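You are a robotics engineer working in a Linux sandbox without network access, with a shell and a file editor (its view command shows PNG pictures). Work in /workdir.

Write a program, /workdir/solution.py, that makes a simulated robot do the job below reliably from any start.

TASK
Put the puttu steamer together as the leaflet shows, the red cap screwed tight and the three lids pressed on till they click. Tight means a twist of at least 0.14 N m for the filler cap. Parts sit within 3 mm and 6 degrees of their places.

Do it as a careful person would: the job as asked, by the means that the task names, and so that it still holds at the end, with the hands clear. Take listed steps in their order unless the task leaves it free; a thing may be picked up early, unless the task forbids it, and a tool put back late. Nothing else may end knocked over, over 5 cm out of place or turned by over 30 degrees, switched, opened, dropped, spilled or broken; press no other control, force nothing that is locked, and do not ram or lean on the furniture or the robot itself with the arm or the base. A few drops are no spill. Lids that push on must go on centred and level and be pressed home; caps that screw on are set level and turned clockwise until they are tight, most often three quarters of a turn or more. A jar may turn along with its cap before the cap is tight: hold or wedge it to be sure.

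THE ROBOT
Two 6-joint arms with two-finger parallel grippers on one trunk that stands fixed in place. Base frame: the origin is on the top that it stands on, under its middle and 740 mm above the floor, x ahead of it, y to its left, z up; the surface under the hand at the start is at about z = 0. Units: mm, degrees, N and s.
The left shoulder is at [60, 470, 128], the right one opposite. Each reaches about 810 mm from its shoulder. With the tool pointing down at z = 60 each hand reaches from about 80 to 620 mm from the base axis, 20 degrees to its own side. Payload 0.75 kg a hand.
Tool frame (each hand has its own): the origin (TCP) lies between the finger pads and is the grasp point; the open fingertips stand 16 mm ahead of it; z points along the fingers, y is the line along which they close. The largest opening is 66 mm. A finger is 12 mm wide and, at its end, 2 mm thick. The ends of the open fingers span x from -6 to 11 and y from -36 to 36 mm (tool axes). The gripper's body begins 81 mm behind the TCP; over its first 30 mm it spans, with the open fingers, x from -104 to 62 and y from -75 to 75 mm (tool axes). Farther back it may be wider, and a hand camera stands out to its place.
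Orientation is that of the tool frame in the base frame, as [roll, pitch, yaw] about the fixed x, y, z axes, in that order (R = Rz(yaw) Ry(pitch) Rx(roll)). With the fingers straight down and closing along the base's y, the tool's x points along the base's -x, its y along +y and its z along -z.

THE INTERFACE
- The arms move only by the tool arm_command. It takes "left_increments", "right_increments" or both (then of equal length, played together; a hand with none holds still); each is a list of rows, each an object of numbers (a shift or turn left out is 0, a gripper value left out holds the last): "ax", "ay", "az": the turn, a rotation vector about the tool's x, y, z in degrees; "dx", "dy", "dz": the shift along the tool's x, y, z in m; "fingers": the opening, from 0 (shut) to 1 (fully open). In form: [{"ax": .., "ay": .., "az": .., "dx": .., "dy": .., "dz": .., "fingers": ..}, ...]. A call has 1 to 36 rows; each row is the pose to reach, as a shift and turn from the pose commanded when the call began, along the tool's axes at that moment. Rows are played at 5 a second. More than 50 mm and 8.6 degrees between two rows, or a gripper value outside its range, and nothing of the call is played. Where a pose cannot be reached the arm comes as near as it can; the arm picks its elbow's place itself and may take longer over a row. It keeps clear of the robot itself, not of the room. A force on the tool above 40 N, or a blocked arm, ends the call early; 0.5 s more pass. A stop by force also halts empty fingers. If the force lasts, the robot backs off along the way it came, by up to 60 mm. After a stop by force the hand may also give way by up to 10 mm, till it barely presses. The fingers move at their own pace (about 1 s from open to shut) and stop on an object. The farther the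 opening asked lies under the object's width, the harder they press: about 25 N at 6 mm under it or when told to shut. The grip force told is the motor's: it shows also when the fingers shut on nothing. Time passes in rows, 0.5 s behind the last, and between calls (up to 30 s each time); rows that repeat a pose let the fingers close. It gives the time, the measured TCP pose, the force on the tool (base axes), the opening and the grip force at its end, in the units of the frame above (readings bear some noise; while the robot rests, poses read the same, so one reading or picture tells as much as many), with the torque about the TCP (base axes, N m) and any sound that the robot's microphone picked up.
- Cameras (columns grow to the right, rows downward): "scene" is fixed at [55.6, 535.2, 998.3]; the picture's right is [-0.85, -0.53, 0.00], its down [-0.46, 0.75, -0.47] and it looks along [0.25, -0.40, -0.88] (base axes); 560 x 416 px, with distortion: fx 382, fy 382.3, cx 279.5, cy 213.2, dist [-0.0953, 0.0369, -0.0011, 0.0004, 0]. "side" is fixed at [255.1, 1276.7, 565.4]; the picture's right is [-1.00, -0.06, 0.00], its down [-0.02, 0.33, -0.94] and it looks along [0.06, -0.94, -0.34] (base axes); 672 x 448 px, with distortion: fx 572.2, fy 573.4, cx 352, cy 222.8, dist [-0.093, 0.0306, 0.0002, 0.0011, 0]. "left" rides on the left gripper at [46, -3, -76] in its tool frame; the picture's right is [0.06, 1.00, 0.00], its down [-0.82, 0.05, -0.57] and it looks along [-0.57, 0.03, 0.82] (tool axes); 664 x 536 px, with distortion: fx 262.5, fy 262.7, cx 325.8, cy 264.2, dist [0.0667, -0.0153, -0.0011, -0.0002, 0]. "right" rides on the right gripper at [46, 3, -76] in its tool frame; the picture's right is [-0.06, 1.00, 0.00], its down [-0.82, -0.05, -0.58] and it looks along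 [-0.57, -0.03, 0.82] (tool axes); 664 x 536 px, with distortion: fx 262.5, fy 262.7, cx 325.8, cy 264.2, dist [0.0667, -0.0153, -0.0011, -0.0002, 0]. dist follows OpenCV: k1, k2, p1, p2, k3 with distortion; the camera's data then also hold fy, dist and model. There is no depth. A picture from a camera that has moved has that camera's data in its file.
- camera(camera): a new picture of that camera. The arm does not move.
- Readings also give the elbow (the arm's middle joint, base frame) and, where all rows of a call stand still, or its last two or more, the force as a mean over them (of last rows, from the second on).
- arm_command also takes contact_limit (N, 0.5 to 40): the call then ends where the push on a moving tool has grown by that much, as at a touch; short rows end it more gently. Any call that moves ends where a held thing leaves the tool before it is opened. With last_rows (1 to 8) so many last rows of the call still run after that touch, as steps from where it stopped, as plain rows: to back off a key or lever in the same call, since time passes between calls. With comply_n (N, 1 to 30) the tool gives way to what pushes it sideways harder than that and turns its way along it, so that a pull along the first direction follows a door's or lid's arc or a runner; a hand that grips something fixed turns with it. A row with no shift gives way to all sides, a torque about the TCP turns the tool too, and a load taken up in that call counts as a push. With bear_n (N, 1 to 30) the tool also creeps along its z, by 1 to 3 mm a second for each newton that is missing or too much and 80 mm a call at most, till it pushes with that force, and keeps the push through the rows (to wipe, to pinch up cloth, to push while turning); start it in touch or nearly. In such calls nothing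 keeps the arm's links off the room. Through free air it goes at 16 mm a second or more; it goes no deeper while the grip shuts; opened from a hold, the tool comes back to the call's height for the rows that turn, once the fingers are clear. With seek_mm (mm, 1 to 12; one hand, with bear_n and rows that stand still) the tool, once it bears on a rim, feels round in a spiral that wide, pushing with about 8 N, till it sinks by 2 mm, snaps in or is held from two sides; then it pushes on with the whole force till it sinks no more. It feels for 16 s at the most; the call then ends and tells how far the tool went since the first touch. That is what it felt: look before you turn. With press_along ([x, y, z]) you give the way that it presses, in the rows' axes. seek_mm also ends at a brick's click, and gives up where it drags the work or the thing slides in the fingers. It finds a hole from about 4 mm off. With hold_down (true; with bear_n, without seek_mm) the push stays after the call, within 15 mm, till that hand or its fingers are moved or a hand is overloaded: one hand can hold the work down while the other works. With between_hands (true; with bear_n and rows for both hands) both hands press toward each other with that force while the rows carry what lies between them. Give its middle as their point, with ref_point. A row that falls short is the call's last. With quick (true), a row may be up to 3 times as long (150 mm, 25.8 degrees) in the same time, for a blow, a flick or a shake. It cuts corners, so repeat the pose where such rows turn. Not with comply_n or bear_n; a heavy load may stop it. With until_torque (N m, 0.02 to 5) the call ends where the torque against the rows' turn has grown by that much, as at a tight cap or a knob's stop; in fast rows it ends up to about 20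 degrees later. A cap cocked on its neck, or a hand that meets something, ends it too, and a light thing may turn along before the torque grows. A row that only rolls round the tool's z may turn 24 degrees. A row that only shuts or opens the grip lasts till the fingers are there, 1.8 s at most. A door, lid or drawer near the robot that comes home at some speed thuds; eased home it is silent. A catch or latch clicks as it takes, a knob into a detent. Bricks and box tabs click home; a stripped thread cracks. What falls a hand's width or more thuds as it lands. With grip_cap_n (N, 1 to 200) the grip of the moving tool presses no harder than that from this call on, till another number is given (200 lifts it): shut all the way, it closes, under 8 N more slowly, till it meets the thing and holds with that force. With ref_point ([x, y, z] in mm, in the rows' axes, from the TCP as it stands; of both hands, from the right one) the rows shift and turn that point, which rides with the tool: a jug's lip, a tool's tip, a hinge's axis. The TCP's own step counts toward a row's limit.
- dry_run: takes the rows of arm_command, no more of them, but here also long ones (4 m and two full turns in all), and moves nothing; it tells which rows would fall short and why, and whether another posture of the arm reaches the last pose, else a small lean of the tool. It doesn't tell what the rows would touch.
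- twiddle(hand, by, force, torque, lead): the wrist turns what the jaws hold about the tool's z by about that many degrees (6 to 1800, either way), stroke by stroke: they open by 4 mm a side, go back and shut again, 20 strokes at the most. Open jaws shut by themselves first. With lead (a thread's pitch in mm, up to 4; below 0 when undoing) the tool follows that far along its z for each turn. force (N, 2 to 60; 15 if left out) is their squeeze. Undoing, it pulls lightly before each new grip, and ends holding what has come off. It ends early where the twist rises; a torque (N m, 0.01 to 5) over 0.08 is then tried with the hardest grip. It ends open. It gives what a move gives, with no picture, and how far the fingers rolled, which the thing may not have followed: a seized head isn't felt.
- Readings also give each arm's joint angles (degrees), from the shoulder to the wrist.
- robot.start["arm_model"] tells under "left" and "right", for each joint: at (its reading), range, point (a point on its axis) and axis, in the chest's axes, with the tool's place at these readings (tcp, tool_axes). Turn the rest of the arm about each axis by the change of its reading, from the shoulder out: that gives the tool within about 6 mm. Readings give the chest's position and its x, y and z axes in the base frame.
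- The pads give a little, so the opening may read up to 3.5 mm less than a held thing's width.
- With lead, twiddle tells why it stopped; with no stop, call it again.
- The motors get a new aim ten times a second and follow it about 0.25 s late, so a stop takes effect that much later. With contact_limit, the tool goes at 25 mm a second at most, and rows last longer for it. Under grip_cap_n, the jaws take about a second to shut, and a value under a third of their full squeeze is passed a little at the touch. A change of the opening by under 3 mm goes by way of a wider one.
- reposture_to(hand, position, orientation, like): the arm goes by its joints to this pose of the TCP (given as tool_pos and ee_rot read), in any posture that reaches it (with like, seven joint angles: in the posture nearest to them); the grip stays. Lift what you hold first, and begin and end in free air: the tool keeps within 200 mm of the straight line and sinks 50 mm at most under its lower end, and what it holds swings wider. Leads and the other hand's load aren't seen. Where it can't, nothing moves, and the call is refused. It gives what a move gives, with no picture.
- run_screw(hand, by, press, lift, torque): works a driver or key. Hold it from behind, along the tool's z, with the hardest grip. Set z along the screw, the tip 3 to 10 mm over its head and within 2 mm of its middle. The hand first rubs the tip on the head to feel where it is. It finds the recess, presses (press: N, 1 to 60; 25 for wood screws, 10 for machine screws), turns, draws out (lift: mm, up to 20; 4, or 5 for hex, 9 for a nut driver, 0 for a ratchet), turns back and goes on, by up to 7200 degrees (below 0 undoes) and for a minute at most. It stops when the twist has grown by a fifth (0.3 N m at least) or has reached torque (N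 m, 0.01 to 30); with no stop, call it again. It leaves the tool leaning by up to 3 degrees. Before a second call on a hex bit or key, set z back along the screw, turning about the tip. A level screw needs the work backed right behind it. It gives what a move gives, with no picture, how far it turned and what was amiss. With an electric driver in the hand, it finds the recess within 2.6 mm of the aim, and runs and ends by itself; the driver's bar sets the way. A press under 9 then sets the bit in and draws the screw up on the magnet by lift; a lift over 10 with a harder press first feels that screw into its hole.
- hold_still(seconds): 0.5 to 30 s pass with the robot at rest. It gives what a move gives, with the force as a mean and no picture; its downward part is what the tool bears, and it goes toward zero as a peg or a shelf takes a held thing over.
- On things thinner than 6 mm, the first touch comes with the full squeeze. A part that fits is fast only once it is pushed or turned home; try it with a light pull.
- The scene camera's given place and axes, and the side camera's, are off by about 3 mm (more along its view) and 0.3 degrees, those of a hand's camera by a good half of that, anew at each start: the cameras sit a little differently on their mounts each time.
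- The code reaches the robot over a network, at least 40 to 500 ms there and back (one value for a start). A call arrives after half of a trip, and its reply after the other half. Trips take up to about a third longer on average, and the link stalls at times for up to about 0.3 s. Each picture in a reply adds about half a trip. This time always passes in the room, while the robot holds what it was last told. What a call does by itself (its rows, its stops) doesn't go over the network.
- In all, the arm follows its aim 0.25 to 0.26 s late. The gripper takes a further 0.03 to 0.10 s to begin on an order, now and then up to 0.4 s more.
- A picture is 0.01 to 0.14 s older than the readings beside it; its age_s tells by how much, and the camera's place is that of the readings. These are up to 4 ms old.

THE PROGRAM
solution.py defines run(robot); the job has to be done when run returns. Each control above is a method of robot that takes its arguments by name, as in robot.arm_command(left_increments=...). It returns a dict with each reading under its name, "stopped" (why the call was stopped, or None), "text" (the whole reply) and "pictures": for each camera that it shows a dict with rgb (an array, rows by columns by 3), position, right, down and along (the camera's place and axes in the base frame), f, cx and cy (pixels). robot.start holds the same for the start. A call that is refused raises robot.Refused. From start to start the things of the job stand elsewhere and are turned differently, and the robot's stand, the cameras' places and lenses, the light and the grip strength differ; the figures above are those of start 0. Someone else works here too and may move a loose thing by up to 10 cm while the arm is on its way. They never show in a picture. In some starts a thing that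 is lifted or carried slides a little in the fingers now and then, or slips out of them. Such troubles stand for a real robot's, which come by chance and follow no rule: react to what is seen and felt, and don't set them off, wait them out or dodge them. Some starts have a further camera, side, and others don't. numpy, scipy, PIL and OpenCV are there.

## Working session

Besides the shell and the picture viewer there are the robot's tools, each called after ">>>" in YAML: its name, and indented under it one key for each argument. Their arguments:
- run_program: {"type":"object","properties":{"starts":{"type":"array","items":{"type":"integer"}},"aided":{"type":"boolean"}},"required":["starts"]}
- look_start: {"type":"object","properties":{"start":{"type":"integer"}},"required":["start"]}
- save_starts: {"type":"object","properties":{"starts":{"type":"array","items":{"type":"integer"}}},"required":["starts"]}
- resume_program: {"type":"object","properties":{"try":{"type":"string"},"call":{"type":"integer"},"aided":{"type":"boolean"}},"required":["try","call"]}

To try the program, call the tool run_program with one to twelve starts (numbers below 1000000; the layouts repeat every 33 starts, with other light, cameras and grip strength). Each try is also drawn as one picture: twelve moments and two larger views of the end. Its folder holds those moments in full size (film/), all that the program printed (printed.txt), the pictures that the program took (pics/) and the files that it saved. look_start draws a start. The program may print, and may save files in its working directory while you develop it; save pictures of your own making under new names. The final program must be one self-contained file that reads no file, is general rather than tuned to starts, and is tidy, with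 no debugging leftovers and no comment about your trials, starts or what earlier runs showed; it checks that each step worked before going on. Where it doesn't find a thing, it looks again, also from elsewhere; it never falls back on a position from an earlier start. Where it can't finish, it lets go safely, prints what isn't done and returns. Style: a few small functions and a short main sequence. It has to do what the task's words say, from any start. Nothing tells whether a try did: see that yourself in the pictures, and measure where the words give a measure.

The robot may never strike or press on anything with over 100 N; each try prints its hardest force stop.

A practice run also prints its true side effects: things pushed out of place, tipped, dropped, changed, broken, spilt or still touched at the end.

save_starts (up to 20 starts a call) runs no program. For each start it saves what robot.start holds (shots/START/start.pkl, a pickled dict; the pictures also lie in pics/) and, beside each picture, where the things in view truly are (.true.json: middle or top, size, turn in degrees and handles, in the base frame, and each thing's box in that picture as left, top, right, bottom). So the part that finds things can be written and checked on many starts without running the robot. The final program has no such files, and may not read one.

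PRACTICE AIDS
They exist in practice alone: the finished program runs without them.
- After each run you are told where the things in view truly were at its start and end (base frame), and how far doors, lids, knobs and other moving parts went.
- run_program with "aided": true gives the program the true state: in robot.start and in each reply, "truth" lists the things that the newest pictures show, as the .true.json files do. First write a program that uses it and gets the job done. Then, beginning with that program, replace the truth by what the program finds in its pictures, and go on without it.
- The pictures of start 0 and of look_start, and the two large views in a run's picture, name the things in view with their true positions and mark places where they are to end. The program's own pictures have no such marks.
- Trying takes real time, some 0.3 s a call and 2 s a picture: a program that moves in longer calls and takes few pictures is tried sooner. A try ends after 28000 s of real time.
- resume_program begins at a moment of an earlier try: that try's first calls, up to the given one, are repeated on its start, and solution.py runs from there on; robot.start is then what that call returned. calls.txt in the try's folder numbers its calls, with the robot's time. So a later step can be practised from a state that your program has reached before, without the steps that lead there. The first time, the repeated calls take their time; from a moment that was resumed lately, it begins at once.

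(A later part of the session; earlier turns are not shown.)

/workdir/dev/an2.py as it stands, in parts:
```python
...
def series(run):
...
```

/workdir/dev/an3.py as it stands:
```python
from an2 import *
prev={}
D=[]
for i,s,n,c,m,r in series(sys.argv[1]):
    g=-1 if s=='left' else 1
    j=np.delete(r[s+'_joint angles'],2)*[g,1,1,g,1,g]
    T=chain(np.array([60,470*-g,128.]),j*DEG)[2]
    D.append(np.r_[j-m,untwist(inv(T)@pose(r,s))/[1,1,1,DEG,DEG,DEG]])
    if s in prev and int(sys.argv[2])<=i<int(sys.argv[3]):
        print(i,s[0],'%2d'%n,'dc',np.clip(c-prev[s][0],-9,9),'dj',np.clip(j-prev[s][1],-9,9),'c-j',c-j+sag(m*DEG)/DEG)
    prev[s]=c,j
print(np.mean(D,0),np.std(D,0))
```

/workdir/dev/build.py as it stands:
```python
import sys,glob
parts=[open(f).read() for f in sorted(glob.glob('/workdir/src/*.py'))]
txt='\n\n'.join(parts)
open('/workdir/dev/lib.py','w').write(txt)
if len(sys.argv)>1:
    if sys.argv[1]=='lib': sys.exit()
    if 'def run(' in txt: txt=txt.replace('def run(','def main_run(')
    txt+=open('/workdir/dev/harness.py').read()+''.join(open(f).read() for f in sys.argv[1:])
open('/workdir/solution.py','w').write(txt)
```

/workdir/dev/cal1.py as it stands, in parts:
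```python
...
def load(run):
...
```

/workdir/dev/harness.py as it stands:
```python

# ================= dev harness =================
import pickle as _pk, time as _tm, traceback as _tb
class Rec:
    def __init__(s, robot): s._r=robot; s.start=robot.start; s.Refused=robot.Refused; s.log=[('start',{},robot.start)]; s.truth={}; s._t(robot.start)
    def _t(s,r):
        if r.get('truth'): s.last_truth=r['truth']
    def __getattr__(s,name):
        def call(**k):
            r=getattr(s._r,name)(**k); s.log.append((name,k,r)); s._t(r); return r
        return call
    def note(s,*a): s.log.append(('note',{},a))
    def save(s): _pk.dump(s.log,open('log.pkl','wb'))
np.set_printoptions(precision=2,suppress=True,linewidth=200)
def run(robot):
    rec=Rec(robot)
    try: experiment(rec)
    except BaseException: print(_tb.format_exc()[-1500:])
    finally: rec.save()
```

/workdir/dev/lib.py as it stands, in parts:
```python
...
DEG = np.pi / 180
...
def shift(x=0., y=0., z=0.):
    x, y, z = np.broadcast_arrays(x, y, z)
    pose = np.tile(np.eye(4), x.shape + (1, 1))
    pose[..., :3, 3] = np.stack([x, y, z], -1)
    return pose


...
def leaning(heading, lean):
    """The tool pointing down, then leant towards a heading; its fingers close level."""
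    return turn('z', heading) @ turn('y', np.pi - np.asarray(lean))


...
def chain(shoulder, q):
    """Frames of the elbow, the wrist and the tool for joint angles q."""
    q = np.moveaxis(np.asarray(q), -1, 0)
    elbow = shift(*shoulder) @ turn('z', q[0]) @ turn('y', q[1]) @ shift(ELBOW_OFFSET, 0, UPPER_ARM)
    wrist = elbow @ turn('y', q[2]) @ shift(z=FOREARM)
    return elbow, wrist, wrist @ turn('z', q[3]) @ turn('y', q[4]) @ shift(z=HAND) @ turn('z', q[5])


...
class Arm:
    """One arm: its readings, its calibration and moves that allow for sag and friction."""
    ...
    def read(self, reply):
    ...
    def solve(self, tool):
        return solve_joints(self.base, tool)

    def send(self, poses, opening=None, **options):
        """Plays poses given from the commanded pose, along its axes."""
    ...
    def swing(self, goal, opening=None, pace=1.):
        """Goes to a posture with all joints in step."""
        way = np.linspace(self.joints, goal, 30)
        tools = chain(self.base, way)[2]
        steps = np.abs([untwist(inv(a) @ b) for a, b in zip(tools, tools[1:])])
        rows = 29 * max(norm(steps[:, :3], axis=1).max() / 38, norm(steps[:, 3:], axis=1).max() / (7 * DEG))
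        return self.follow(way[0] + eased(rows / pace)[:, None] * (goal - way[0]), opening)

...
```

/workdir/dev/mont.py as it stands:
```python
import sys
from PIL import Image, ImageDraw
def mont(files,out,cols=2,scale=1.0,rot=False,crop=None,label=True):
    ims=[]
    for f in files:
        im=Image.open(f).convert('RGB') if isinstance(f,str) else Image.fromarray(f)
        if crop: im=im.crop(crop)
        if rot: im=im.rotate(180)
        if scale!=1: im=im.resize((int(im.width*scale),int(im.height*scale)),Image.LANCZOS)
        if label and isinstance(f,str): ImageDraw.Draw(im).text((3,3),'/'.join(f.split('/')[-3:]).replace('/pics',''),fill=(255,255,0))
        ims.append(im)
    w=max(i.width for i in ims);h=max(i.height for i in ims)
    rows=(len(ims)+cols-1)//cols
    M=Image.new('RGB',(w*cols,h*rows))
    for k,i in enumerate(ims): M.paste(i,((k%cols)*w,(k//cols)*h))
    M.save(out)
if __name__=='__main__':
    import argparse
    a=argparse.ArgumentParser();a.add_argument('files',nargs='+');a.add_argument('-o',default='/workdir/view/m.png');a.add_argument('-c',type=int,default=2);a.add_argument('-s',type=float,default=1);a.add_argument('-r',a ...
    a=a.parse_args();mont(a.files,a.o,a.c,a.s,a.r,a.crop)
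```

```bash
cd /workdir/dev; python3 an3.py ../runs/006_start3 50 84; python3 - <<'EOF'
import pickle,numpy as np
log=pickle.load(open('../runs/006_start3/log.pkl','rb'))
for i in (108,109,110):
    for w in log[i][1]['left_increments']: print(i,{k:round(v*(1e3 if k[0]=='d' else 1),2) for k,v in w.items()})
    print(log[i][2]['left_tool_pos'],log[i][2]['left_ee_rot'],log[i][2]['left_joint angles'],log[i][2]['clock'])
EOF
```

```text
52 r 20 dc [-9.00  0.00 -9.00 -0.58  9.00  9.00] dj [-9.00 -0.10 -9.00  0.10  9.00  9.00] c-j [ 0.73  0.74 -0.45 -1.01  0.09  1.11]
53 l  4 dc [ 0.00  0.00  0.00  0.00  0.00  0.00] dj [ 0.20 -0.10 -0.50 -0.10  0.20 -0.10] c-j [-1.35  0.59 -0.35  1.18  0.45 -1.20]
56 l  4 dc [ 0.00  0.00  0.00  0.00  0.00  0.00] dj [ 0.00  0.00 -0.10  0.00  0.10  0.00] c-j [-1.35  0.59 -0.25  1.18  0.35 -1.20]
59 l  4 dc [ 0.00  0.00  0.00  0.00  0.00  0.00] dj [ 0.00  0.00  0.00  0.00  0.10  0.00] c-j [-1.35  0.59 -0.25  1.18  0.25 -1.20]
62 l  4 dc [ 0.00  0.00  0.00  0.00  0.00  0.00] dj [ 0.00  0.00  0.00  0.00  0.00  0.00] c-j [-1.35  0.59 -0.25  1.18  0.25 -1.20]
65 l  4 dc [ 0.00  0.00  0.00  0.00  0.00  0.00] dj [ 0.20  0.00 -0.10  0.00  0.00 -0.10] c-j [-1.55  0.59 -0.15  1.18  0.25 -1.10]
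68 r  4 dc [ 0.00  0.00  0.00  0.00  0.00  0.00] dj [-0.40  0.00 -0.40  0.20 -0.10  0.10] c-j [ 1.13  0.74 -0.05 -1.21  0.19  1.01]
71 r  4 dc [ 0.00  0.00  0.00  0.00  0.00  0.00] dj [ 0.00  0.00  0.00 -0.30  0.00  0.20] c-j [ 1.13  0.74 -0.05 -0.91  0.19  0.81]
74 r  4 dc [ 0.00  0.00  0.00  0.00  0.00  0.00] dj [ 0.00  0.00  0.00  0.00  0.10  0.00] c-j [ 1.13  0.74 -0.05 -0.91  0.09  0.81]
77 r  4 dc [ 0.00  0.00  0.00  0.00  0.00  0.00] dj [ 0.00  0.00  0.00  0.20  0.00  0.00] c-j [ 1.13  0.74 -0.05 -1.11  0.09  0.81]
80 r  4 dc [ 0.00  0.00  0.00  0.00  0.00  0.00] dj [ 0.00  0.10  0.00 -0.30  0.00  0.00] c-j [ 1.13  0.64 -0.05 -0.81  0.09  0.81]
83 l 24 dc [-9.00  9.00  9.00  9.00 -9.00 -9.00] dj [-9.00  9.00  8.40  9.00 -9.00 -9.00] c-j [-0.18  1.34  0.67 -0.06 -0.46  0.12]
[-0.00  0.04 -0.07 -0.00  0.07  0.01 -0.04  0.03  0.02 -0.00 -0.04 -0.01] [ 0.05  0.04  0.05  0.07  0.06  0.11  0.26  0.24  0.24  0.04  0.06  0.07]
108 {'dx': -0.38, 'dy': 0.21, 'dz': 0.04, 'ax': 0.01, 'ay': -0.18, 'az': -0.1}
108 {'dx': -0.76, 'dy': 0.43, 'dz': 0.09, 'ax': 0.01, 'ay': -0.35, 'az': -0.67}
108 {'dx': -0.76, 'dy': 0.43, 'dz': 0.09, 'ax': 0.01, 'ay': -0.35, 'az': -0.67}
[264.8, 181.4, 238.9] [180.0, 40.8, 125.5] [54.7, -25.3, 0.0, 121.9, -0.1, 42.7, 0.1] 145.6
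109 {'dx': -2.42, 'dy': 0.04, 'dz': 1.94, 'ax': 0.04, 'ay': 0.2, 'az': 0.22}
109 {'dx': -2.41, 'dy': 0.1, 'dz': 1.98, 'ax': 0.07, 'ay': 0.22, 'az': 0.26}
109 {'dx': -2.41, 'dy': 0.1, 'dz': 1.98, 'ax': 0.07, 'ay': 0.22, 'az': 0.26}
[264.8, 181.3, 238.9] [-179.9, 40.8, 125.5] [54.7, -25.3, 0.0, 121.9, -0.1, 42.6, 0.1] 146.9
110 {'dx': 0.08, 'dy': -0.0, 'dz': -0.0, 'ax': 0.0, 'ay': 0.02, 'az': 0.05}
110 {'dx': 0.07, 'dy': 0.51, 'dz': 0.03, 'ax': -0.12, 'ay': 0.05, 'az': 0.19}
110 {'dx': 0.07, 'dy': 0.51, 'dz': 0.03, 'ax': -0.12, 'ay': 0.05, 'az': 0.19}
[265.3, 181.3, 237.7] [179.9, 40.5, 125.1] [54.5, -25.1, 0.0, 121.9, 0.2, 42.7, -0.4] 148.2
```

```bash
cd /workdir; cat > dev/e2.py <<'EOF'
def experiment(robot):
    arms=L,R=Arm(robot,'left'),Arm(robot,'right')
    a=L
    T=shift(330,20,260)@leaning(-60*DEG,35*DEG)
    a.swing(a.solve(T))
    for i in range(8): a.send([np.eye(4)])
    for i in range(4): a.read(robot.hold_still(seconds=3))
    for i in range(6): a.send([np.eye(4)]*8)
    for ax in range(3):
        for sg in (1,-1):
            for i in range(12):
                d=np.zeros(3);d[ax]=.7*sg
                a.send([shift(*(T[:3,:3].T@d))])
EOF
python3 dev/build.py dev/e2.py
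```

```text
(no output)
```

>>> run_program:
  starts: [3,4]
  aided: true

```text
start 3: the program ran to its end; ended at 106 s after 91 calls; force stops 0; side effects: none; picture: runs/007_start3/film.png
truly, at the start (base frame, mm): puttu steamer middle [322.0, -45.0, 50.0], turned -90.0 degrees; puttu tube middle [438.0, 543.0, 28.0], turned -58.0 degrees; stemmed sieve middle [390.0, -238.0, 56.0], turned 89.0 degrees; coir grip middle [203.0, 412.0, 29.0], turned 52.0 degrees; puttu tube middle [37.0, 249.0, 28.0], turned 84.0 degrees; stemmed sieve middle [220.0, -238.0, 56.0], turned -148.0 degrees; coir grip middle [157.0, 127.0, 28.0], turned 33.0 degrees; puttu tube middle [402.0, 273.0, 75.0], turned 149.0 degrees; stemmed sieve middle [207.0, -435.0, 56.0], turned -14.0 degrees; coir grip middle [154.0, -41.0, 20.0], turned -176.0 degrees; filler cap middle [171.0, -329.0, 22.0], turned 10.0 degrees; vented lid middle [440.0, -357.0, 28.0], turned -159.0 degrees; vented lid middle [438.0, -466.0, 28.0], turned 96.0 degrees; vented lid middle [305.0, -499.0, 25.0], turned 105.0 degrees; tube board middle [322.0, 255.0, 6.0], turned -90.0 degrees; sieve board middle [322.0, -345.0, 6.0], turned -90.0 degrees
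truly, at the end (base frame, mm): puttu steamer middle [322.0, -45.0, 50.0], turned -90.0 degrees; puttu tube middle [438.0, 543.0, 28.0], turned -58.0 degrees; stemmed sieve middle [390.0, -238.0, 56.0], turned 89.0 degrees; coir grip middle [203.0, 412.0, 29.0], turned 52.0 degrees; puttu tube middle [37.0, 249.0, 28.0], turned 84.0 degrees; stemmed sieve middle [220.0, -238.0, 56.0], turned -148.0 degrees; coir grip middle [157.0, 127.0, 28.0], turned 33.0 degrees; puttu tube middle [402.0, 273.0, 75.0], turned 149.0 degrees; stemmed sieve middle [207.0, -435.0, 56.0], turned -14.0 degrees; coir grip middle [154.0, -41.0, 20.0], turned -176.0 degrees; filler cap middle [171.0, -329.0, 22.0], turned 10.0 degrees; vented lid middle [440.0, -357.0, 28.0], turned -159.0 degrees; vented lid middle [438.0, -466.0, 28.0], turned 96.0 degrees; vented lid middle [305.0, -499.0, 25.0], turned 105.0 degrees; steamer leaflet middle [599.0, -11.0, 133.0], turned -89.0 degrees; sieve board middle [322.0, -345.0, 6.0], turned -90.0 degrees

start 4: the program ran to its end; ended at 92 s after 91 calls; force stops 0; side effects: none; picture: runs/007_start4/film.png
truly, at the start (base frame, mm): puttu steamer middle [355.0, -29.0, 50.0], turned -95.0 degrees; puttu tube middle [472.0, 367.0, 75.0], turned -85.0 degrees; stemmed sieve middle [451.0, -334.0, 56.0], turned -55.0 degrees; coir grip middle [219.0, 386.0, 32.0], turned 164.0 degrees; puttu tube middle [488.0, 271.0, 75.0], turned 92.0 degrees; stemmed sieve middle [256.0, -454.0, 56.0], turned 27.0 degrees; coir grip middle [164.0, 183.0, 20.0], turned 145.0 degrees; puttu tube middle [285.0, 273.0, 75.0], turned 44.0 degrees; stemmed sieve middle [593.0, -361.0, 13.0], turned 99.0 degrees; coir grip middle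 [420.0, 459.0, 20.0], turned 21.0 degrees; filler cap middle [227.0, -396.0, 22.0], turned 98.0 degrees; vented lid middle [215.0, -284.0, 28.0], turned -178.0 degrees; vented lid middle [541.0, -442.0, 23.0], turned -100.0 degrees; vented lid middle [417.0, -460.0, 28.0], turned 83.0 degrees; tube board middle [363.0, 281.0, 6.0], turned -91.0 degrees; steamer leaflet middle [643.0, 51.0, 133.0], turned -89.0 degrees
truly, at the end (base frame, mm): puttu steamer middle [355.0, -29.0, 50.0], turned -95.0 degrees; puttu tube middle [472.0, 367.0, 75.0], turned -85.0 degrees; stemmed sieve middle [451.0, -334.0, 56.0], turned -55.0 degrees; coir grip middle [219.0, 386.0, 32.0], turned 164.0 degrees; puttu tube middle [488.0, 271.0, 75.0], turned 92.0 degrees; stemmed sieve middle [256.0, -454.0, 56.0], turned 27.0 degrees; coir grip middle [164.0, 183.0, 20.0], turned 145.0 degrees; puttu tube middle [285.0, 273.0, 75.0], turned 44.0 degrees; stemmed sieve middle [593.0, -361.0, 13.0], turned 99.0 degrees; coir grip middle [420.0, 459.0, 20.0], turned 21.0 degrees; filler cap middle [227.0, -396.0, 22.0], turned 98.0 degrees; vented lid middle [215.0, -284.0, 28.0], turned -178.0 degrees; vented lid middle [541.0, -442.0, 23.0], turned -100.0 degrees; vented lid middle [417.0, -460.0, 28.0], turned 83.0 degrees; steamer leaflet middle [643.0, 51.0, 133.0], turned -89.0 degrees; tube board middle [363.0, 281.0, 6.0], turned -91.0 degrees
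```

```bash
cd /workdir/dev; cat > an4.py <<'EOF'
from an2 import *
from PIL import Image,ImageDraw
def plot(S,out,W=1300,H=130):
    im=Image.new('RGB',(W,H*len(S)),'white');d=ImageDraw.Draw(im)
    for k,(name,ys) in enumerate(S):
        lo=min(np.nanmin(y) for y in ys);hi=max(np.nanmax(y) for y in ys)+1e-9
        for y,c in zip(ys,('red','blue','green','black')):
            P=[(60+(W-70)*i/(len(y)-1),H*k+H-8-(H-16)*(v-lo)/(hi-lo)) for i,v in enumerate(y)]
            d.line(P,fill=c)
            for p in P: d.ellipse([p[0]-1.5,p[1]-1.5,p[0]+1.5,p[1]+1.5],fill=c)
        d.text((2,H*k+2),'%s\n%.2f\n\n\n\n\n\n%.2f'%(name,hi,lo),fill='black');d.line([(0,H*k),(W,H*k)],fill='gray')
    im.save(out)
if __name__=='__main__':
    S=series(sys.argv[1])
    g=-1
    c=np.array([s[3] for s in S]);j=np.array([np.delete(s[5]['left_joint angles'],2)*[g,1,1,g,1,g] for s in S])
    P=np.array([s[5]['left_tool_pos'] for s in S]);C=chain(np.array([60,470,128.]),c*DEG)[2][:,:3,3]
    plot([('q%d'%(k+1),[c[:,k]-(c-j)[:,k].mean(),j[:,k]]) for k in range(6)]+[('xyz'[k],[C[:,k]-(C-P)[:,k].mean(),P[:,k]]) for k in range(3)],'../view/a.png',H=115)
EOF
python3 an4.py ../runs/007_start3
```

```text
(no output)
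```

View /workdir/view/a.png

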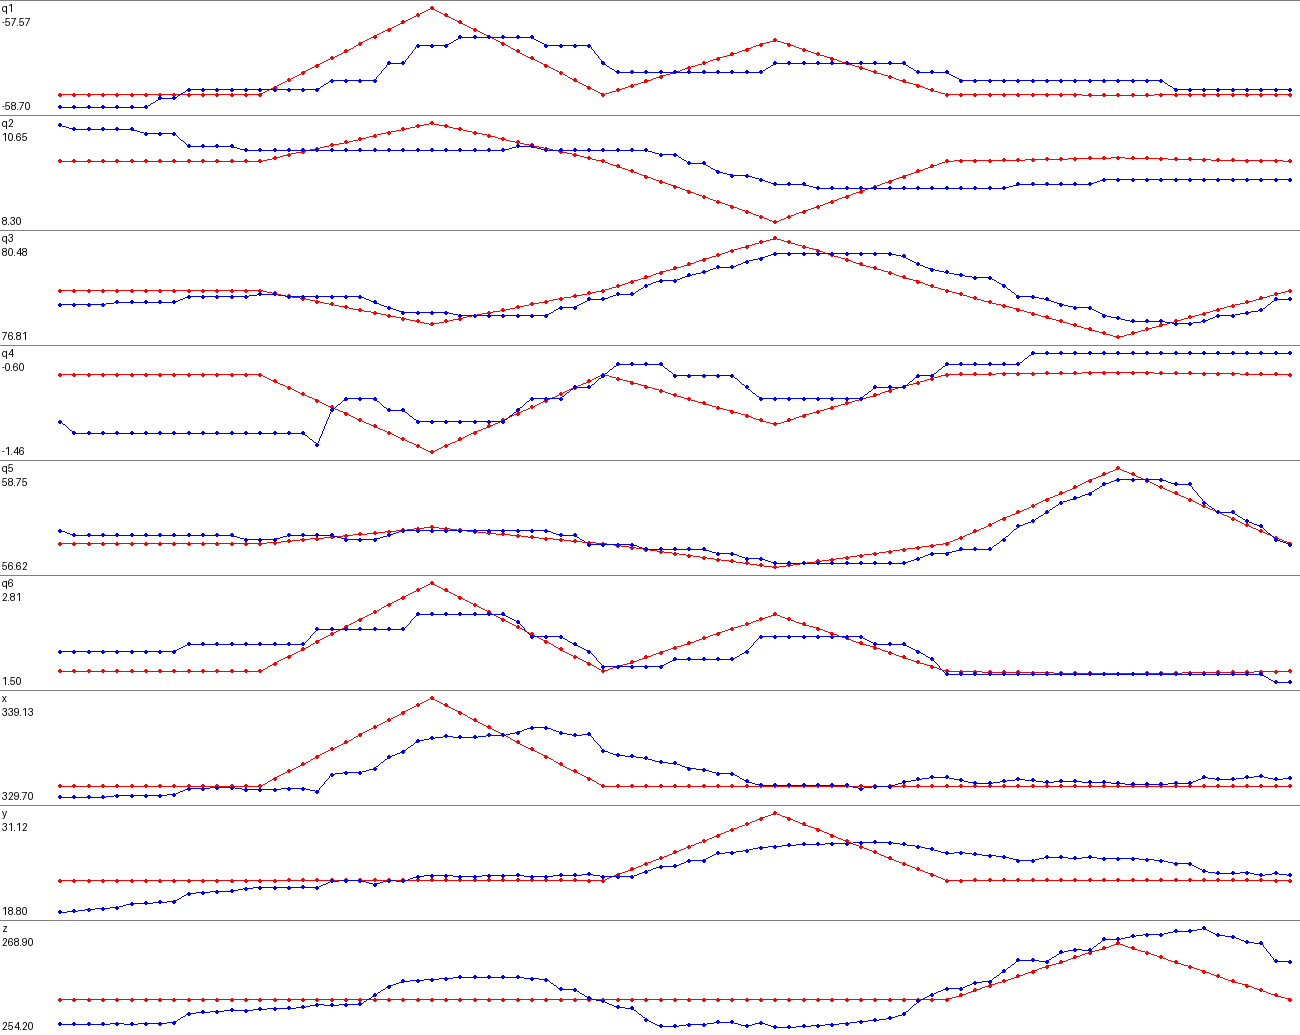

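```bash
cd /workdir; ls runs/004_start0/pics/*.png | wc -l; python3 dev/mont.py $(ls runs/004_start0/pics/*.png | head -24) -c 6 -s 0.38 -r -o view/a.png
```

```text
15
```

View /workdir/view/a.png

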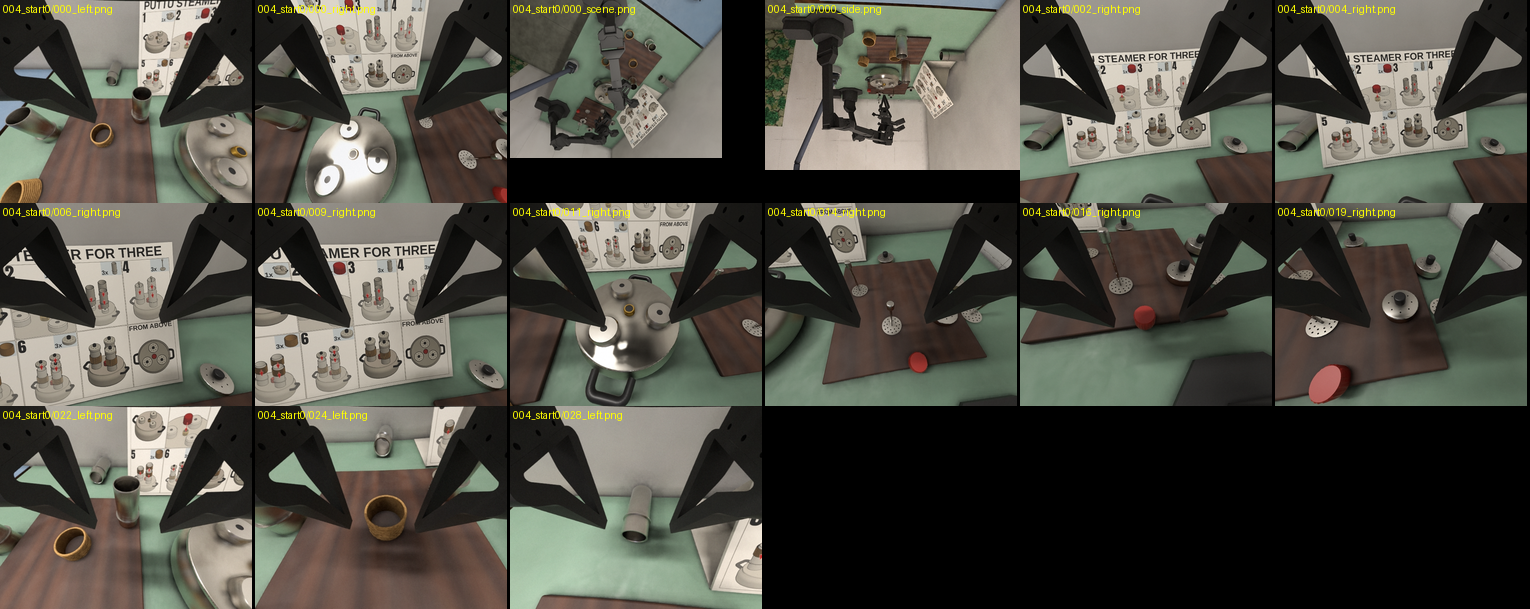

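```bash
cd /workdir; python3 - <<'EOF'
import cv2,numpy as np
def c(f,l,t,r,b,s):
    p=cv2.imread('runs/004_start0/pics/'+f)[::-1,::-1]
    return cv2.resize(p[t:b,l:r],None,fx=s,fy=s,interpolation=cv2.INTER_CUBIC)
a=c('011_right.png',170,170,470,470,2.5); b=c('009_right.png',30,110,530,410,1.5); d=c('028_left.png',260,200,410,380,750/450)
d=cv2.resize(d,(250,300)); e=cv2.resize(c('019_right.png',270,200,400,330,1),(250,300)); f=cv2.resize(c('024_left.png',270,220,420,370,1),(250,300))
cv2.imwrite('view/a.png',np.hstack([a,np.vstack([b,np.hstack([d,e,f])])]))
EOF
```

```text
(no output)
```

View /workdir/view/a.png

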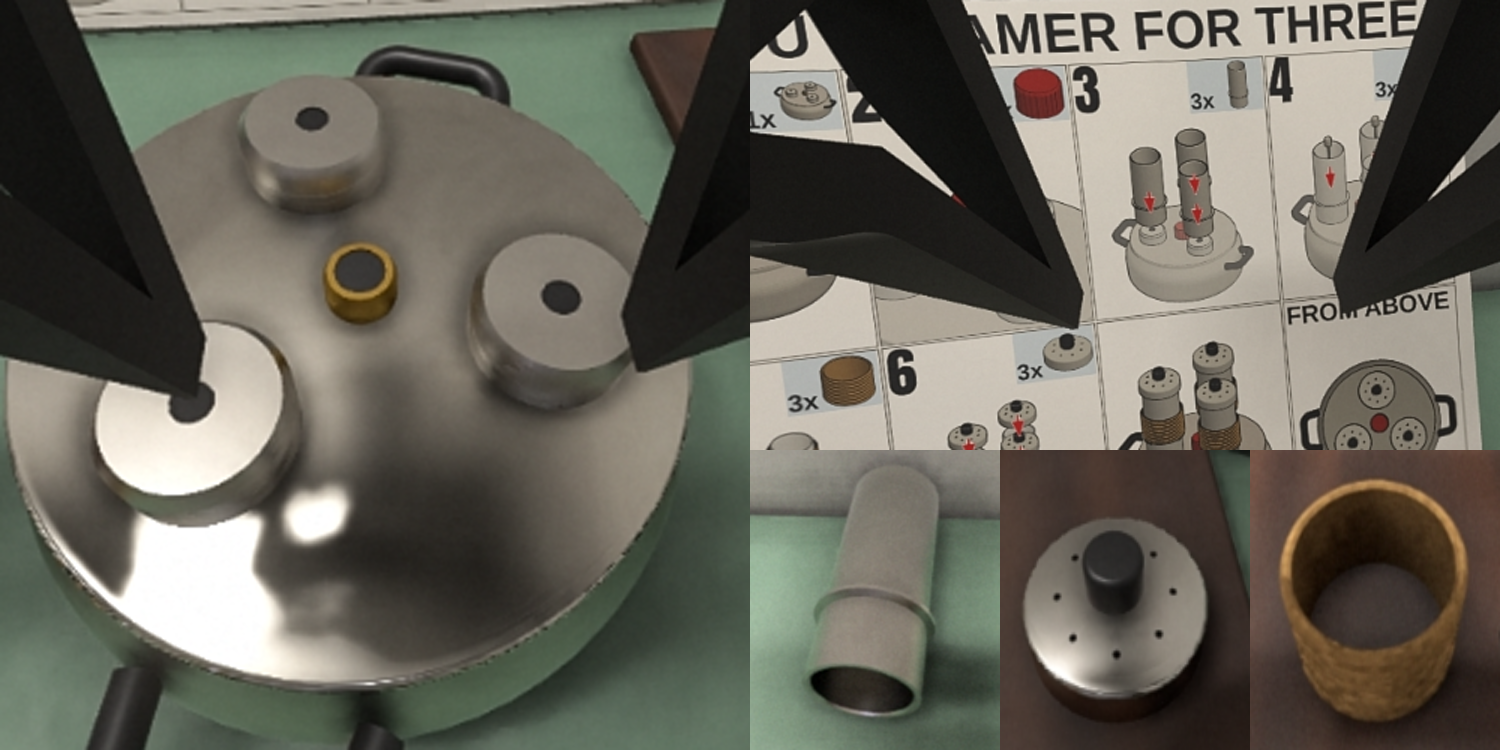

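```bash
cd /workdir; cat dev/geo.py dev/cal1.py dev/cal2.py dev/cal5.py | head -220; python3 dev/mont.py $(ls runs/006_start5/pics/*.png | head -20) -c 5 -s 0.45 -o view/a.png
```

```text
import numpy as np, cv2
from scipy.spatial.transform import Rotation as Rot
def camT(c):
    R=np.stack([c['right'],c['down'],c['along']],1); u,s,v=np.linalg.svd(R)
    return u@v,np.array(c['position'],float)
def proj(c,R,p,X):
    Y=(np.asarray(X,float)-p)@R
    z=np.maximum(Y[...,2],1e-3); x=Y[...,0]/z;y=Y[...,1]/z
    k1,k2,p1,p2,_=c['dist'];r2=x*x+y*y;rr=np.minimum(r2,3.);g=1+k1*rr+k2*rr*rr
    u=x*g+2*p1*x*y+p2*(rr+2*x*x);v=y*g+p1*(rr+2*y*y)+2*p2*x*y
    return np.stack([c['f']*u+c['cx'],c['fy']*v+c['cy']],-1)
def Rz(a): return Rot.from_euler('z',a,degrees=True).as_matrix()
def circle(r,z,c=(0,0),n=48):
    a=np.linspace(0,2*np.pi,n,endpoint=False);return np.stack([c[0]+r*np.cos(a),c[1]+r*np.sin(a),z+0*a],1)
def draw(im,uv,col=(255,0,255),s=1):
    for u,v in uv:
        if 0<=u<im.shape[1]/s and 0<=v<im.shape[0]/s: cv2.circle(im,(int(round(((u+.5)*s-.5)*16)),int(round(((v+.5)*s-.5)*16))),12,col,-1,cv2.LINE_AA,4)
import pickle,numpy as np,sys,cv2,itertools
from scipy.optimize import least_squares
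from scipy import ndimage as ni
sys.path.insert(0,'dev');from kin import *;from geo import *;from mont import mont
np.set_printoptions(precision=2,suppress=True,linewidth=200)
def load(run):
    L=pickle.load(open(f'runs/{run}/log.pkl','rb'))
    P=[e for e in L if e['kind']=='pic'];M=L[0]['r']['arm_model']
    T={}
    for e in [L[0]['r']]+P:
        for t in e['truth']: T[(t['name'],tuple(t['centre']))]=t
    for e in P:
        h=e['hand'];c=e['pic']
        e['R'],e['p']=camT(c);e['q']=np.array(e['r'][h+'_joint angles'])
        _,_,e['ax'],e['pt']=fk_model(M[h],e['q'])
        e['tp'],e['tR']=pose(e['r'],h)
    return P,list(T.values()),M
def chroma(rgb,s=1.):
    im=cv2.GaussianBlur(rgb.astype(np.float32),(0,0),s)+2
    return np.log(im[...,0]/im[...,1]),np.log(im[...,2]/im[...,1]),im
def rays(c,uv):
    K=np.array([[c['f'],0,c['cx']],[0,c['fy'],c['cy']],[0,0,1]])
    n=cv2.undistortPointsIter(np.asarray(uv,float).reshape(-1,1,2),K,np.array(c['dist']),None,None,(3,30,1e-8))[:,0]
    return np.c_[n,np.ones(len(n))]
def board_points(e):
    a,b,im=chroma(e['pic']['rgb'])
    sel=(a<-.06)&(b<-.05)&(im[...,1]>50)
    a0,b0=np.median(a[sel]),np.median(b[sel]);a-=a0;b-=b0
    green=(np.hypot(a,b)<.09)&(im[...,1]>45)
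    brown=(a>.24)&(a<.62)&(b>-.12)&(b<.15)&(im[...,0]>25)
    k=np.ones((5,5),np.uint8)
    green=cv2.morphologyEx(green.astype(np.uint8),cv2.MORPH_OPEN,k);brown=cv2.morphologyEx(brown.astype(np.uint8),cv2.MORPH_OPEN,k)
    near=cv2.dilate(green,np.ones((11,11)))&cv2.dilate(brown,np.ones((11,11)))
    g=im[...,1]
    gx,gy=cv2.Sobel(g,cv2.CV_32F,1,0)/8,cv2.Sobel(g,cv2.CV_32F,0,1)/8;m=np.hypot(gx,gy)
    v,u=np.nonzero(near&(m>4));nx,ny=gx[v,u]/m[v,u],gy[v,u]/m[v,u]
    S=lambda I,t: ni.map_coordinates(I,[v+t*ny,u+t*nx],order=1,mode='nearest')
    m0,m1,m2=S(m,-1),m[v,u],S(m,1)
    ok=(m1>m0)&(m1>=m2)&(S(green*1.,7)>.5)&(S(brown*1.,-7)>.5)
    t=.5*(m0-m2)/np.where(ok,m0-2*m1+m2,1)
    return np.c_[u+t*nx,v+t*ny][ok]
def corrected(e,d):
    R,p=e['R'],e['p']
    for j in range(5,-1,-1):
        Q=Rot.from_rotvec(e['ax'][j]*np.radians(d[j])).as_matrix();R=Q@R;p=Q@(p-e['pt'][j])+e['pt'][j]
    return R,p
def box_dist(R,p,ray,B):
    d=ray@R.T;out=[]
    for bx,by,yaw in B:
        Q=Rz(yaw);o=(p-[bx,by,0])@Q;dd=d@Q;D=[]
        for z in (0.3,11.7):
            t=(z-o[2])/np.minimum(dd[:,2],-1e-3);X=o[:2]+t[:,None]*dd[:,:2]
            s=np.abs(X)-[145,155];k=s.argmax(1);i=np.arange(len(k))
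            sc=np.hypot(o[2]-z,(X-o[:2])[i,k])/(o[2]-z)
            D.append(s[i,k]/t/sc*262)
        out.append(np.min(D,0))
    out=np.array(out);return out[np.abs(out).argmin(0),np.arange(out.shape[1])]
if __name__=='__main__':
  run=sys.argv[1]
  P,T,M=load(run)
  B=[(t['centre'][0],t['centre'][1],t['yaw']) for t in T if t['name'] in('tube board','sieve board')];print(B)
  for e in P: e['uv']=board_points(e)[::4];e['ray']=rays(e['pic'],e['uv']) if len(e['uv']) else np.zeros((0,3))
  print([len(e['uv']) for e in P])
  ims=[]
  for h in('left','right'):
    Q=[e for e in P if e['hand']==h];x=np.zeros(6)
    f=lambda x:np.concatenate([box_dist(*corrected(e,x),e['ray'],B) for e in Q])
    for sc in(10,4,2): x=least_squares(f,x,loss='cauchy',f_scale=sc).x
    print(h,x,np.median(np.abs(f(x))))
    print(np.array([np.median(np.abs(box_dist(*corrected(e,x),e['ray'],B))) for e in Q]))
    for e in Q: e['x']=x
  pickle.dump([e['x'] for e in P],open(f'dev/x0_{run}.pkl','wb'))
  for e in P[1::10]:
    im=e['pic']['rgb'].copy();draw(im,e['uv'],(0,0,255));R,p=corrected(e,e['x'])
    for bx,by,yaw in B:
        k=np.linspace(-1,1,30);o=np.ones(30)
        X=np.concatenate([np.stack([a*145,b*155,o*12],1) for a,b in((k,o),(k,-o),(o,k),(-o,k))])@Rz(yaw).T+[bx,by,0]
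        draw(im,proj(e['pic'],R,p,X[(X-p)@R[:,2]>10]))
    ims.append(im)
  mont(ims,'view/a.png',3)
import sys;sys.path.insert(0,'dev')
from cal1 import *
import scipy.sparse as sp
def board_points2(e):
    rgb=e['pic']['rgb']
    a,b,im=chroma(rgb)
    sel=(a<-.06)&(b<-.05)&(im[...,1]>50)
    a0,b0=np.median(a[sel]),np.median(b[sel]);a-=a0;b-=b0
    green=(np.hypot(a,b)<.09)&(im[...,1]>45)
    brown=(a>.24)&(a<.62)&(b>-.12)&(b<.15)&(im[...,0]>25)
    k=np.ones((5,5),np.uint8)
    green=cv2.morphologyEx(green.astype(np.uint8),cv2.MORPH_OPEN,k);brown=cv2.morphologyEx(brown.astype(np.uint8),cv2.MORPH_OPEN,k)
    near=cv2.dilate(green,np.ones((11,11)))&cv2.dilate(brown,np.ones((11,11)))
    g=cv2.GaussianBlur(im[...,1]-im[...,0]*np.exp(-a0-.17),(0,0),.8)
    gx,gy=cv2.Sobel(g,cv2.CV_32F,1,0)/8,cv2.Sobel(g,cv2.CV_32F,0,1)/8;m=np.hypot(gx,gy)
    v,u=np.nonzero(near&(m>2.5));nx,ny=gx[v,u]/m[v,u],gy[v,u]/m[v,u]
    S=lambda I,t: ni.map_coordinates(I,[v+t*ny,u+t*nx],order=1,mode='nearest')
    m0,m1,m2=S(m,-1),m[v,u],S(m,1)
    ok=(m1>m0)&(m1>=m2)&(S(green*1.,7)>.5)&(S(brown*1.,-7)>.5)&(m1>S(m,2))&(m1>S(m,-2))&(m1>S(m,3))&(m1>S(m,-3))
    t=.5*(m0-m2)/np.where(ok,m0-2*m1+m2,1)
    return np.c_[u+t*nx,v+t*ny][ok]
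def epi(Ri,pi,Rj,pj,a,b):
    a=a@Ri.T;b=b@Rj.T;t=pj-pi;t=t/np.linalg.norm(t)
    na=np.cross(t,a);nb=np.cross(t,b)
    return (na*b).sum(1)/np.sqrt((na**2).sum(1)+(nb**2).sum(1))*262
if __name__=='__main__':
  run=sys.argv[1]
  P,T,M=load(run);F,Ms,mask=pickle.load(open(f'dev/sfm_{run}.pkl','rb'))
  X0=np.array(pickle.load(open(f'dev/x0_{run}.pkl','rb')))
  B0=np.array([(t['centre'][0],t['centre'][1],t['yaw']) for t in T if t['name'] in('tube board','sieve board')])
  for e in P: e['uv']=board_points2(e)[::4];e['ray']=rays(e['pic'],e['uv']) if len(e['uv']) else np.zeros((0,3))
  H=lambda n:np.c_[n,np.ones(len(n))]
  Ms=[(i,j,H(F[i][0][a]),H(F[j][0][b])) for i,j,a,b in Ms]
  C=[corrected(e,x) for e,x in zip(P,X0)]
  Ms=[m for m in Ms if np.median(np.abs(epi(*C[m[0]],*C[m[1]],m[2],m[3])))<5 and np.linalg.norm(C[m[0]][1]-C[m[1]][1])>20]
  print(len(Ms))
  N=len(P);x=np.r_[X0.ravel(),B0.ravel()]
  for it,sc in enumerate([4,3,2,1,1,.7,.7,.7]):
    X=x[:6*N].reshape(N,6);B=x[6*N:].reshape(-1,3)
    C=[[corrected(e,d)]+[corrected(e,d+np.eye(6)[k]*1e-3) for k in range(6)] for e,d in zip(P,X)]
    A=np.zeros((len(x),len(x)));g=np.zeros(len(x));st=[[],[]]
    def add(r,J,idx,w0):
        w=w0/(1+(r/sc)**2);A[np.ix_(idx,idx)]+=J.T@(J*w[:,None]);g[idx]+=J.T@(w*r)
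    for i,e in enumerate(P):
        r=box_dist(*C[i][0],e['ray'],B);st[0].append(r)
        J=[(box_dist(*C[i][k+1],e['ray'],B)-r)/1e-3 for k in range(6)]+[(box_dist(*C[i][0],e['ray'],B+np.eye(6)[k].reshape(2,3)*1e-3)-r)/1e-3 for k in range(6)]
        add(r,np.array(J).T,np.r_[6*i:6*i+6,6*N:6*N+6],.5)
    for i,j,a,b in Ms:
        r=epi(*C[i][0],*C[j][0],a,b);st[1].append(r)
        J=[(epi(*C[i][k+1],*C[j][0],a,b)-r)/1e-3 for k in range(6)]+[(epi(*C[i][0],*C[j][k+1],a,b)-r)/1e-3 for k in range(6)]
        add(r,np.array(J).T,np.r_[6*i:6*i+6,6*j:6*j+6],1)
    w=np.r_[np.full(6*N,1.),[100,100,30]*2];A+=np.diag(w);g+=w*(x-np.r_[X0.ravel(),B0.ravel()])
    x-=np.linalg.solve(A,g)
  print([np.median(np.abs(np.concatenate(s))) for s in st],x[6*N:]-B0.ravel())
  X=x[:6*N].reshape(N,6);S=np.sqrt(np.diag(np.linalg.inv(A))[:6*N]).reshape(N,6)
  pickle.dump((X,S,x[6*N:],A-np.diag(w),x+np.linalg.lstsq(A-np.diag(w)+1e-6*np.eye(len(x)),w*(x-np.r_[X0.ravel(),B0.ravel()]),rcond=None)[0]),open(f'dev/x1_{run}.pkl','wb'))
  for e,d,s in zip(P,X,S):
    if len(sys.argv)>2: print(e['hand'][0],np.delete(e['q'],2),d,s.max().round(2))
import sys;sys.path.insert(0,'dev')
from cal2 import *
def box2(R,p,ray,B,G):
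    d=ray@R.T;out=[]
    for bx,by,yaw in B:
        Q=Rz(yaw);o=(p-[bx,by,0])@Q;dd=d@Q;D=[]
        for z,g in ((0.3,G[0]),(11.7,G[1])):
            t=(z-o[2])/np.minimum(dd[:,2],-1e-3);X=o[:2]+t[:,None]*dd[:,:2]
            s=np.abs(X)-[145+g,155+g];k=s.argmax(1);i=np.arange(len(k))
            sc=np.hypot(o[2]-z,(X-o[:2])[i,k])/(o[2]-z)
            D.append(s[i,k]/t/sc*262)
        out.append(np.min(D,0))
    out=np.array(out);return out[np.abs(out).argmin(0),np.arange(out.shape[1])]
def lens(r,G):
    r=r.copy();r2=(r[:,:2]**2).sum(1,keepdims=True);r[:,:2]=r[:,:2]*(1+G[2]/100+G[5]/100*r2)+G[3:5]/262;return r
run=sys.argv[1]
P,T,M=load(run);F,Ms,mask=pickle.load(open(f'dev/sfm_{run}.pkl','rb'))
X0=pickle.load(open(f'dev/x1_{run}.pkl','rb'))[0]
B0=np.array([(t['centre'][0],t['centre'][1],t['yaw']) for t in T if t['name'] in('tube board','sieve board')])
for e in P: e['uv']=board_points2(e)[::4];e['ray']=rays(e['pic'],e['uv']) if len(e['uv']) else np.zeros((0,3))
H=lambda n:np.c_[n,np.ones(len(n))]
Ms=[(i,j,H(F[i][0][a]),H(F[j][0][b])) for i,j,a,b in Ms]
C=[corrected(e,x) for e,x in zip(P,X0)]
Ms=[m for m in Ms if np.median(np.abs(epi(*C[m[0]],*C[m[1]],m[2],m[3])))<1 and np.linalg.norm(C[m[0]][1]-C[m[1]][1])>20]
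N=len(P);x=np.r_[X0.ravel(),B0.ravel(),np.zeros(6)];x0=x.copy();I=np.eye(6)*1e-3
for it,sc in enumerate([1.5,1,.7,.7,.5,.5,.5,.5]):
    X=x[:6*N].reshape(N,6);B=x[6*N:-6].reshape(-1,3);G=x[-6:]
    C=[[corrected(e,d)]+[corrected(e,d+I[k]) for k in range(6)] for e,d in zip(P,X)]
    A=np.zeros((len(x),len(x)));g=np.zeros(len(x));st=[[],[]]
    def add(r,J,idx,w0):
        w=w0/(1+(r/sc)**2);A[np.ix_(idx,idx)]+=J.T@(J*w[:,None]);g[idx]+=J.T@(w*r)
    for i,e in enumerate(P):
        ry=lens(e['ray'],G)
        r=box2(*C[i][0],ry,B,G);st[0].append(r)
        J=[box2(*C[i][k+1],ry,B,G) for k in range(6)]+[box2(*C[i][0],ry,B+I[k].reshape(2,3),G) for k in range(6)]+[box2(*C[i][0],lens(e['ray'],G+I[k]),B,G+I[k]) for k in range(6)]
        add(r,(np.array(J)-r).T/1e-3,np.r_[6*i:6*i+6,6*N:6*N+12],.5)
    for i,j,a0,b0 in Ms:
        a,b=lens(a0,G),lens(b0,G)
        r=epi(*C[i][0],*C[j][0],a,b);st[1].append(r)
        J=[epi(*C[i][k+1],*C[j][0],a,b) for k in range(6)]+[epi(*C[i][0],*C[j][k+1],a,b) for k in range(6)]+[epi(*C[i][0],*C[j][0],lens(a0,G+I[k]),lens(b0,G+I[k])) for k in range(2,6)]
        add(r,(np.array(J)-r).T/1e-3,np.r_[6*i:6*i+6,6*j:6*j+6,6*N+8:6*N+12],1)
    w=np.r_[np.full(6*N,.3),[10,10,10]*2,[.1]*6];A+=np.diag(w);g+=w*(x-x0)
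    x-=np.linalg.solve(A,g)
print(run,[np.median(np.abs(np.concatenate(s))) for s in st],x[6*N:-6]-B0.ravel(),'G',x[-6:],np.sqrt(np.diag(np.linalg.inv(A)))[-6:])
A=A[:-6,:-6];x=x[:-6];w=w[:-6];x0=x0[:-6]
X=x[:6*N].reshape(N,6);S=np.sqrt(np.diag(np.linalg.inv(A))[:6*N]).reshape(N,6)
pickle.dump((X,S,x[6*N:],A-np.diag(w),x+np.linalg.lstsq(A-np.diag(w)+1e-6*np.eye(len(x)),w*(x-x0),rcond=None)[0]),open(f'dev/x1_{run}.pkl','wb'))
```

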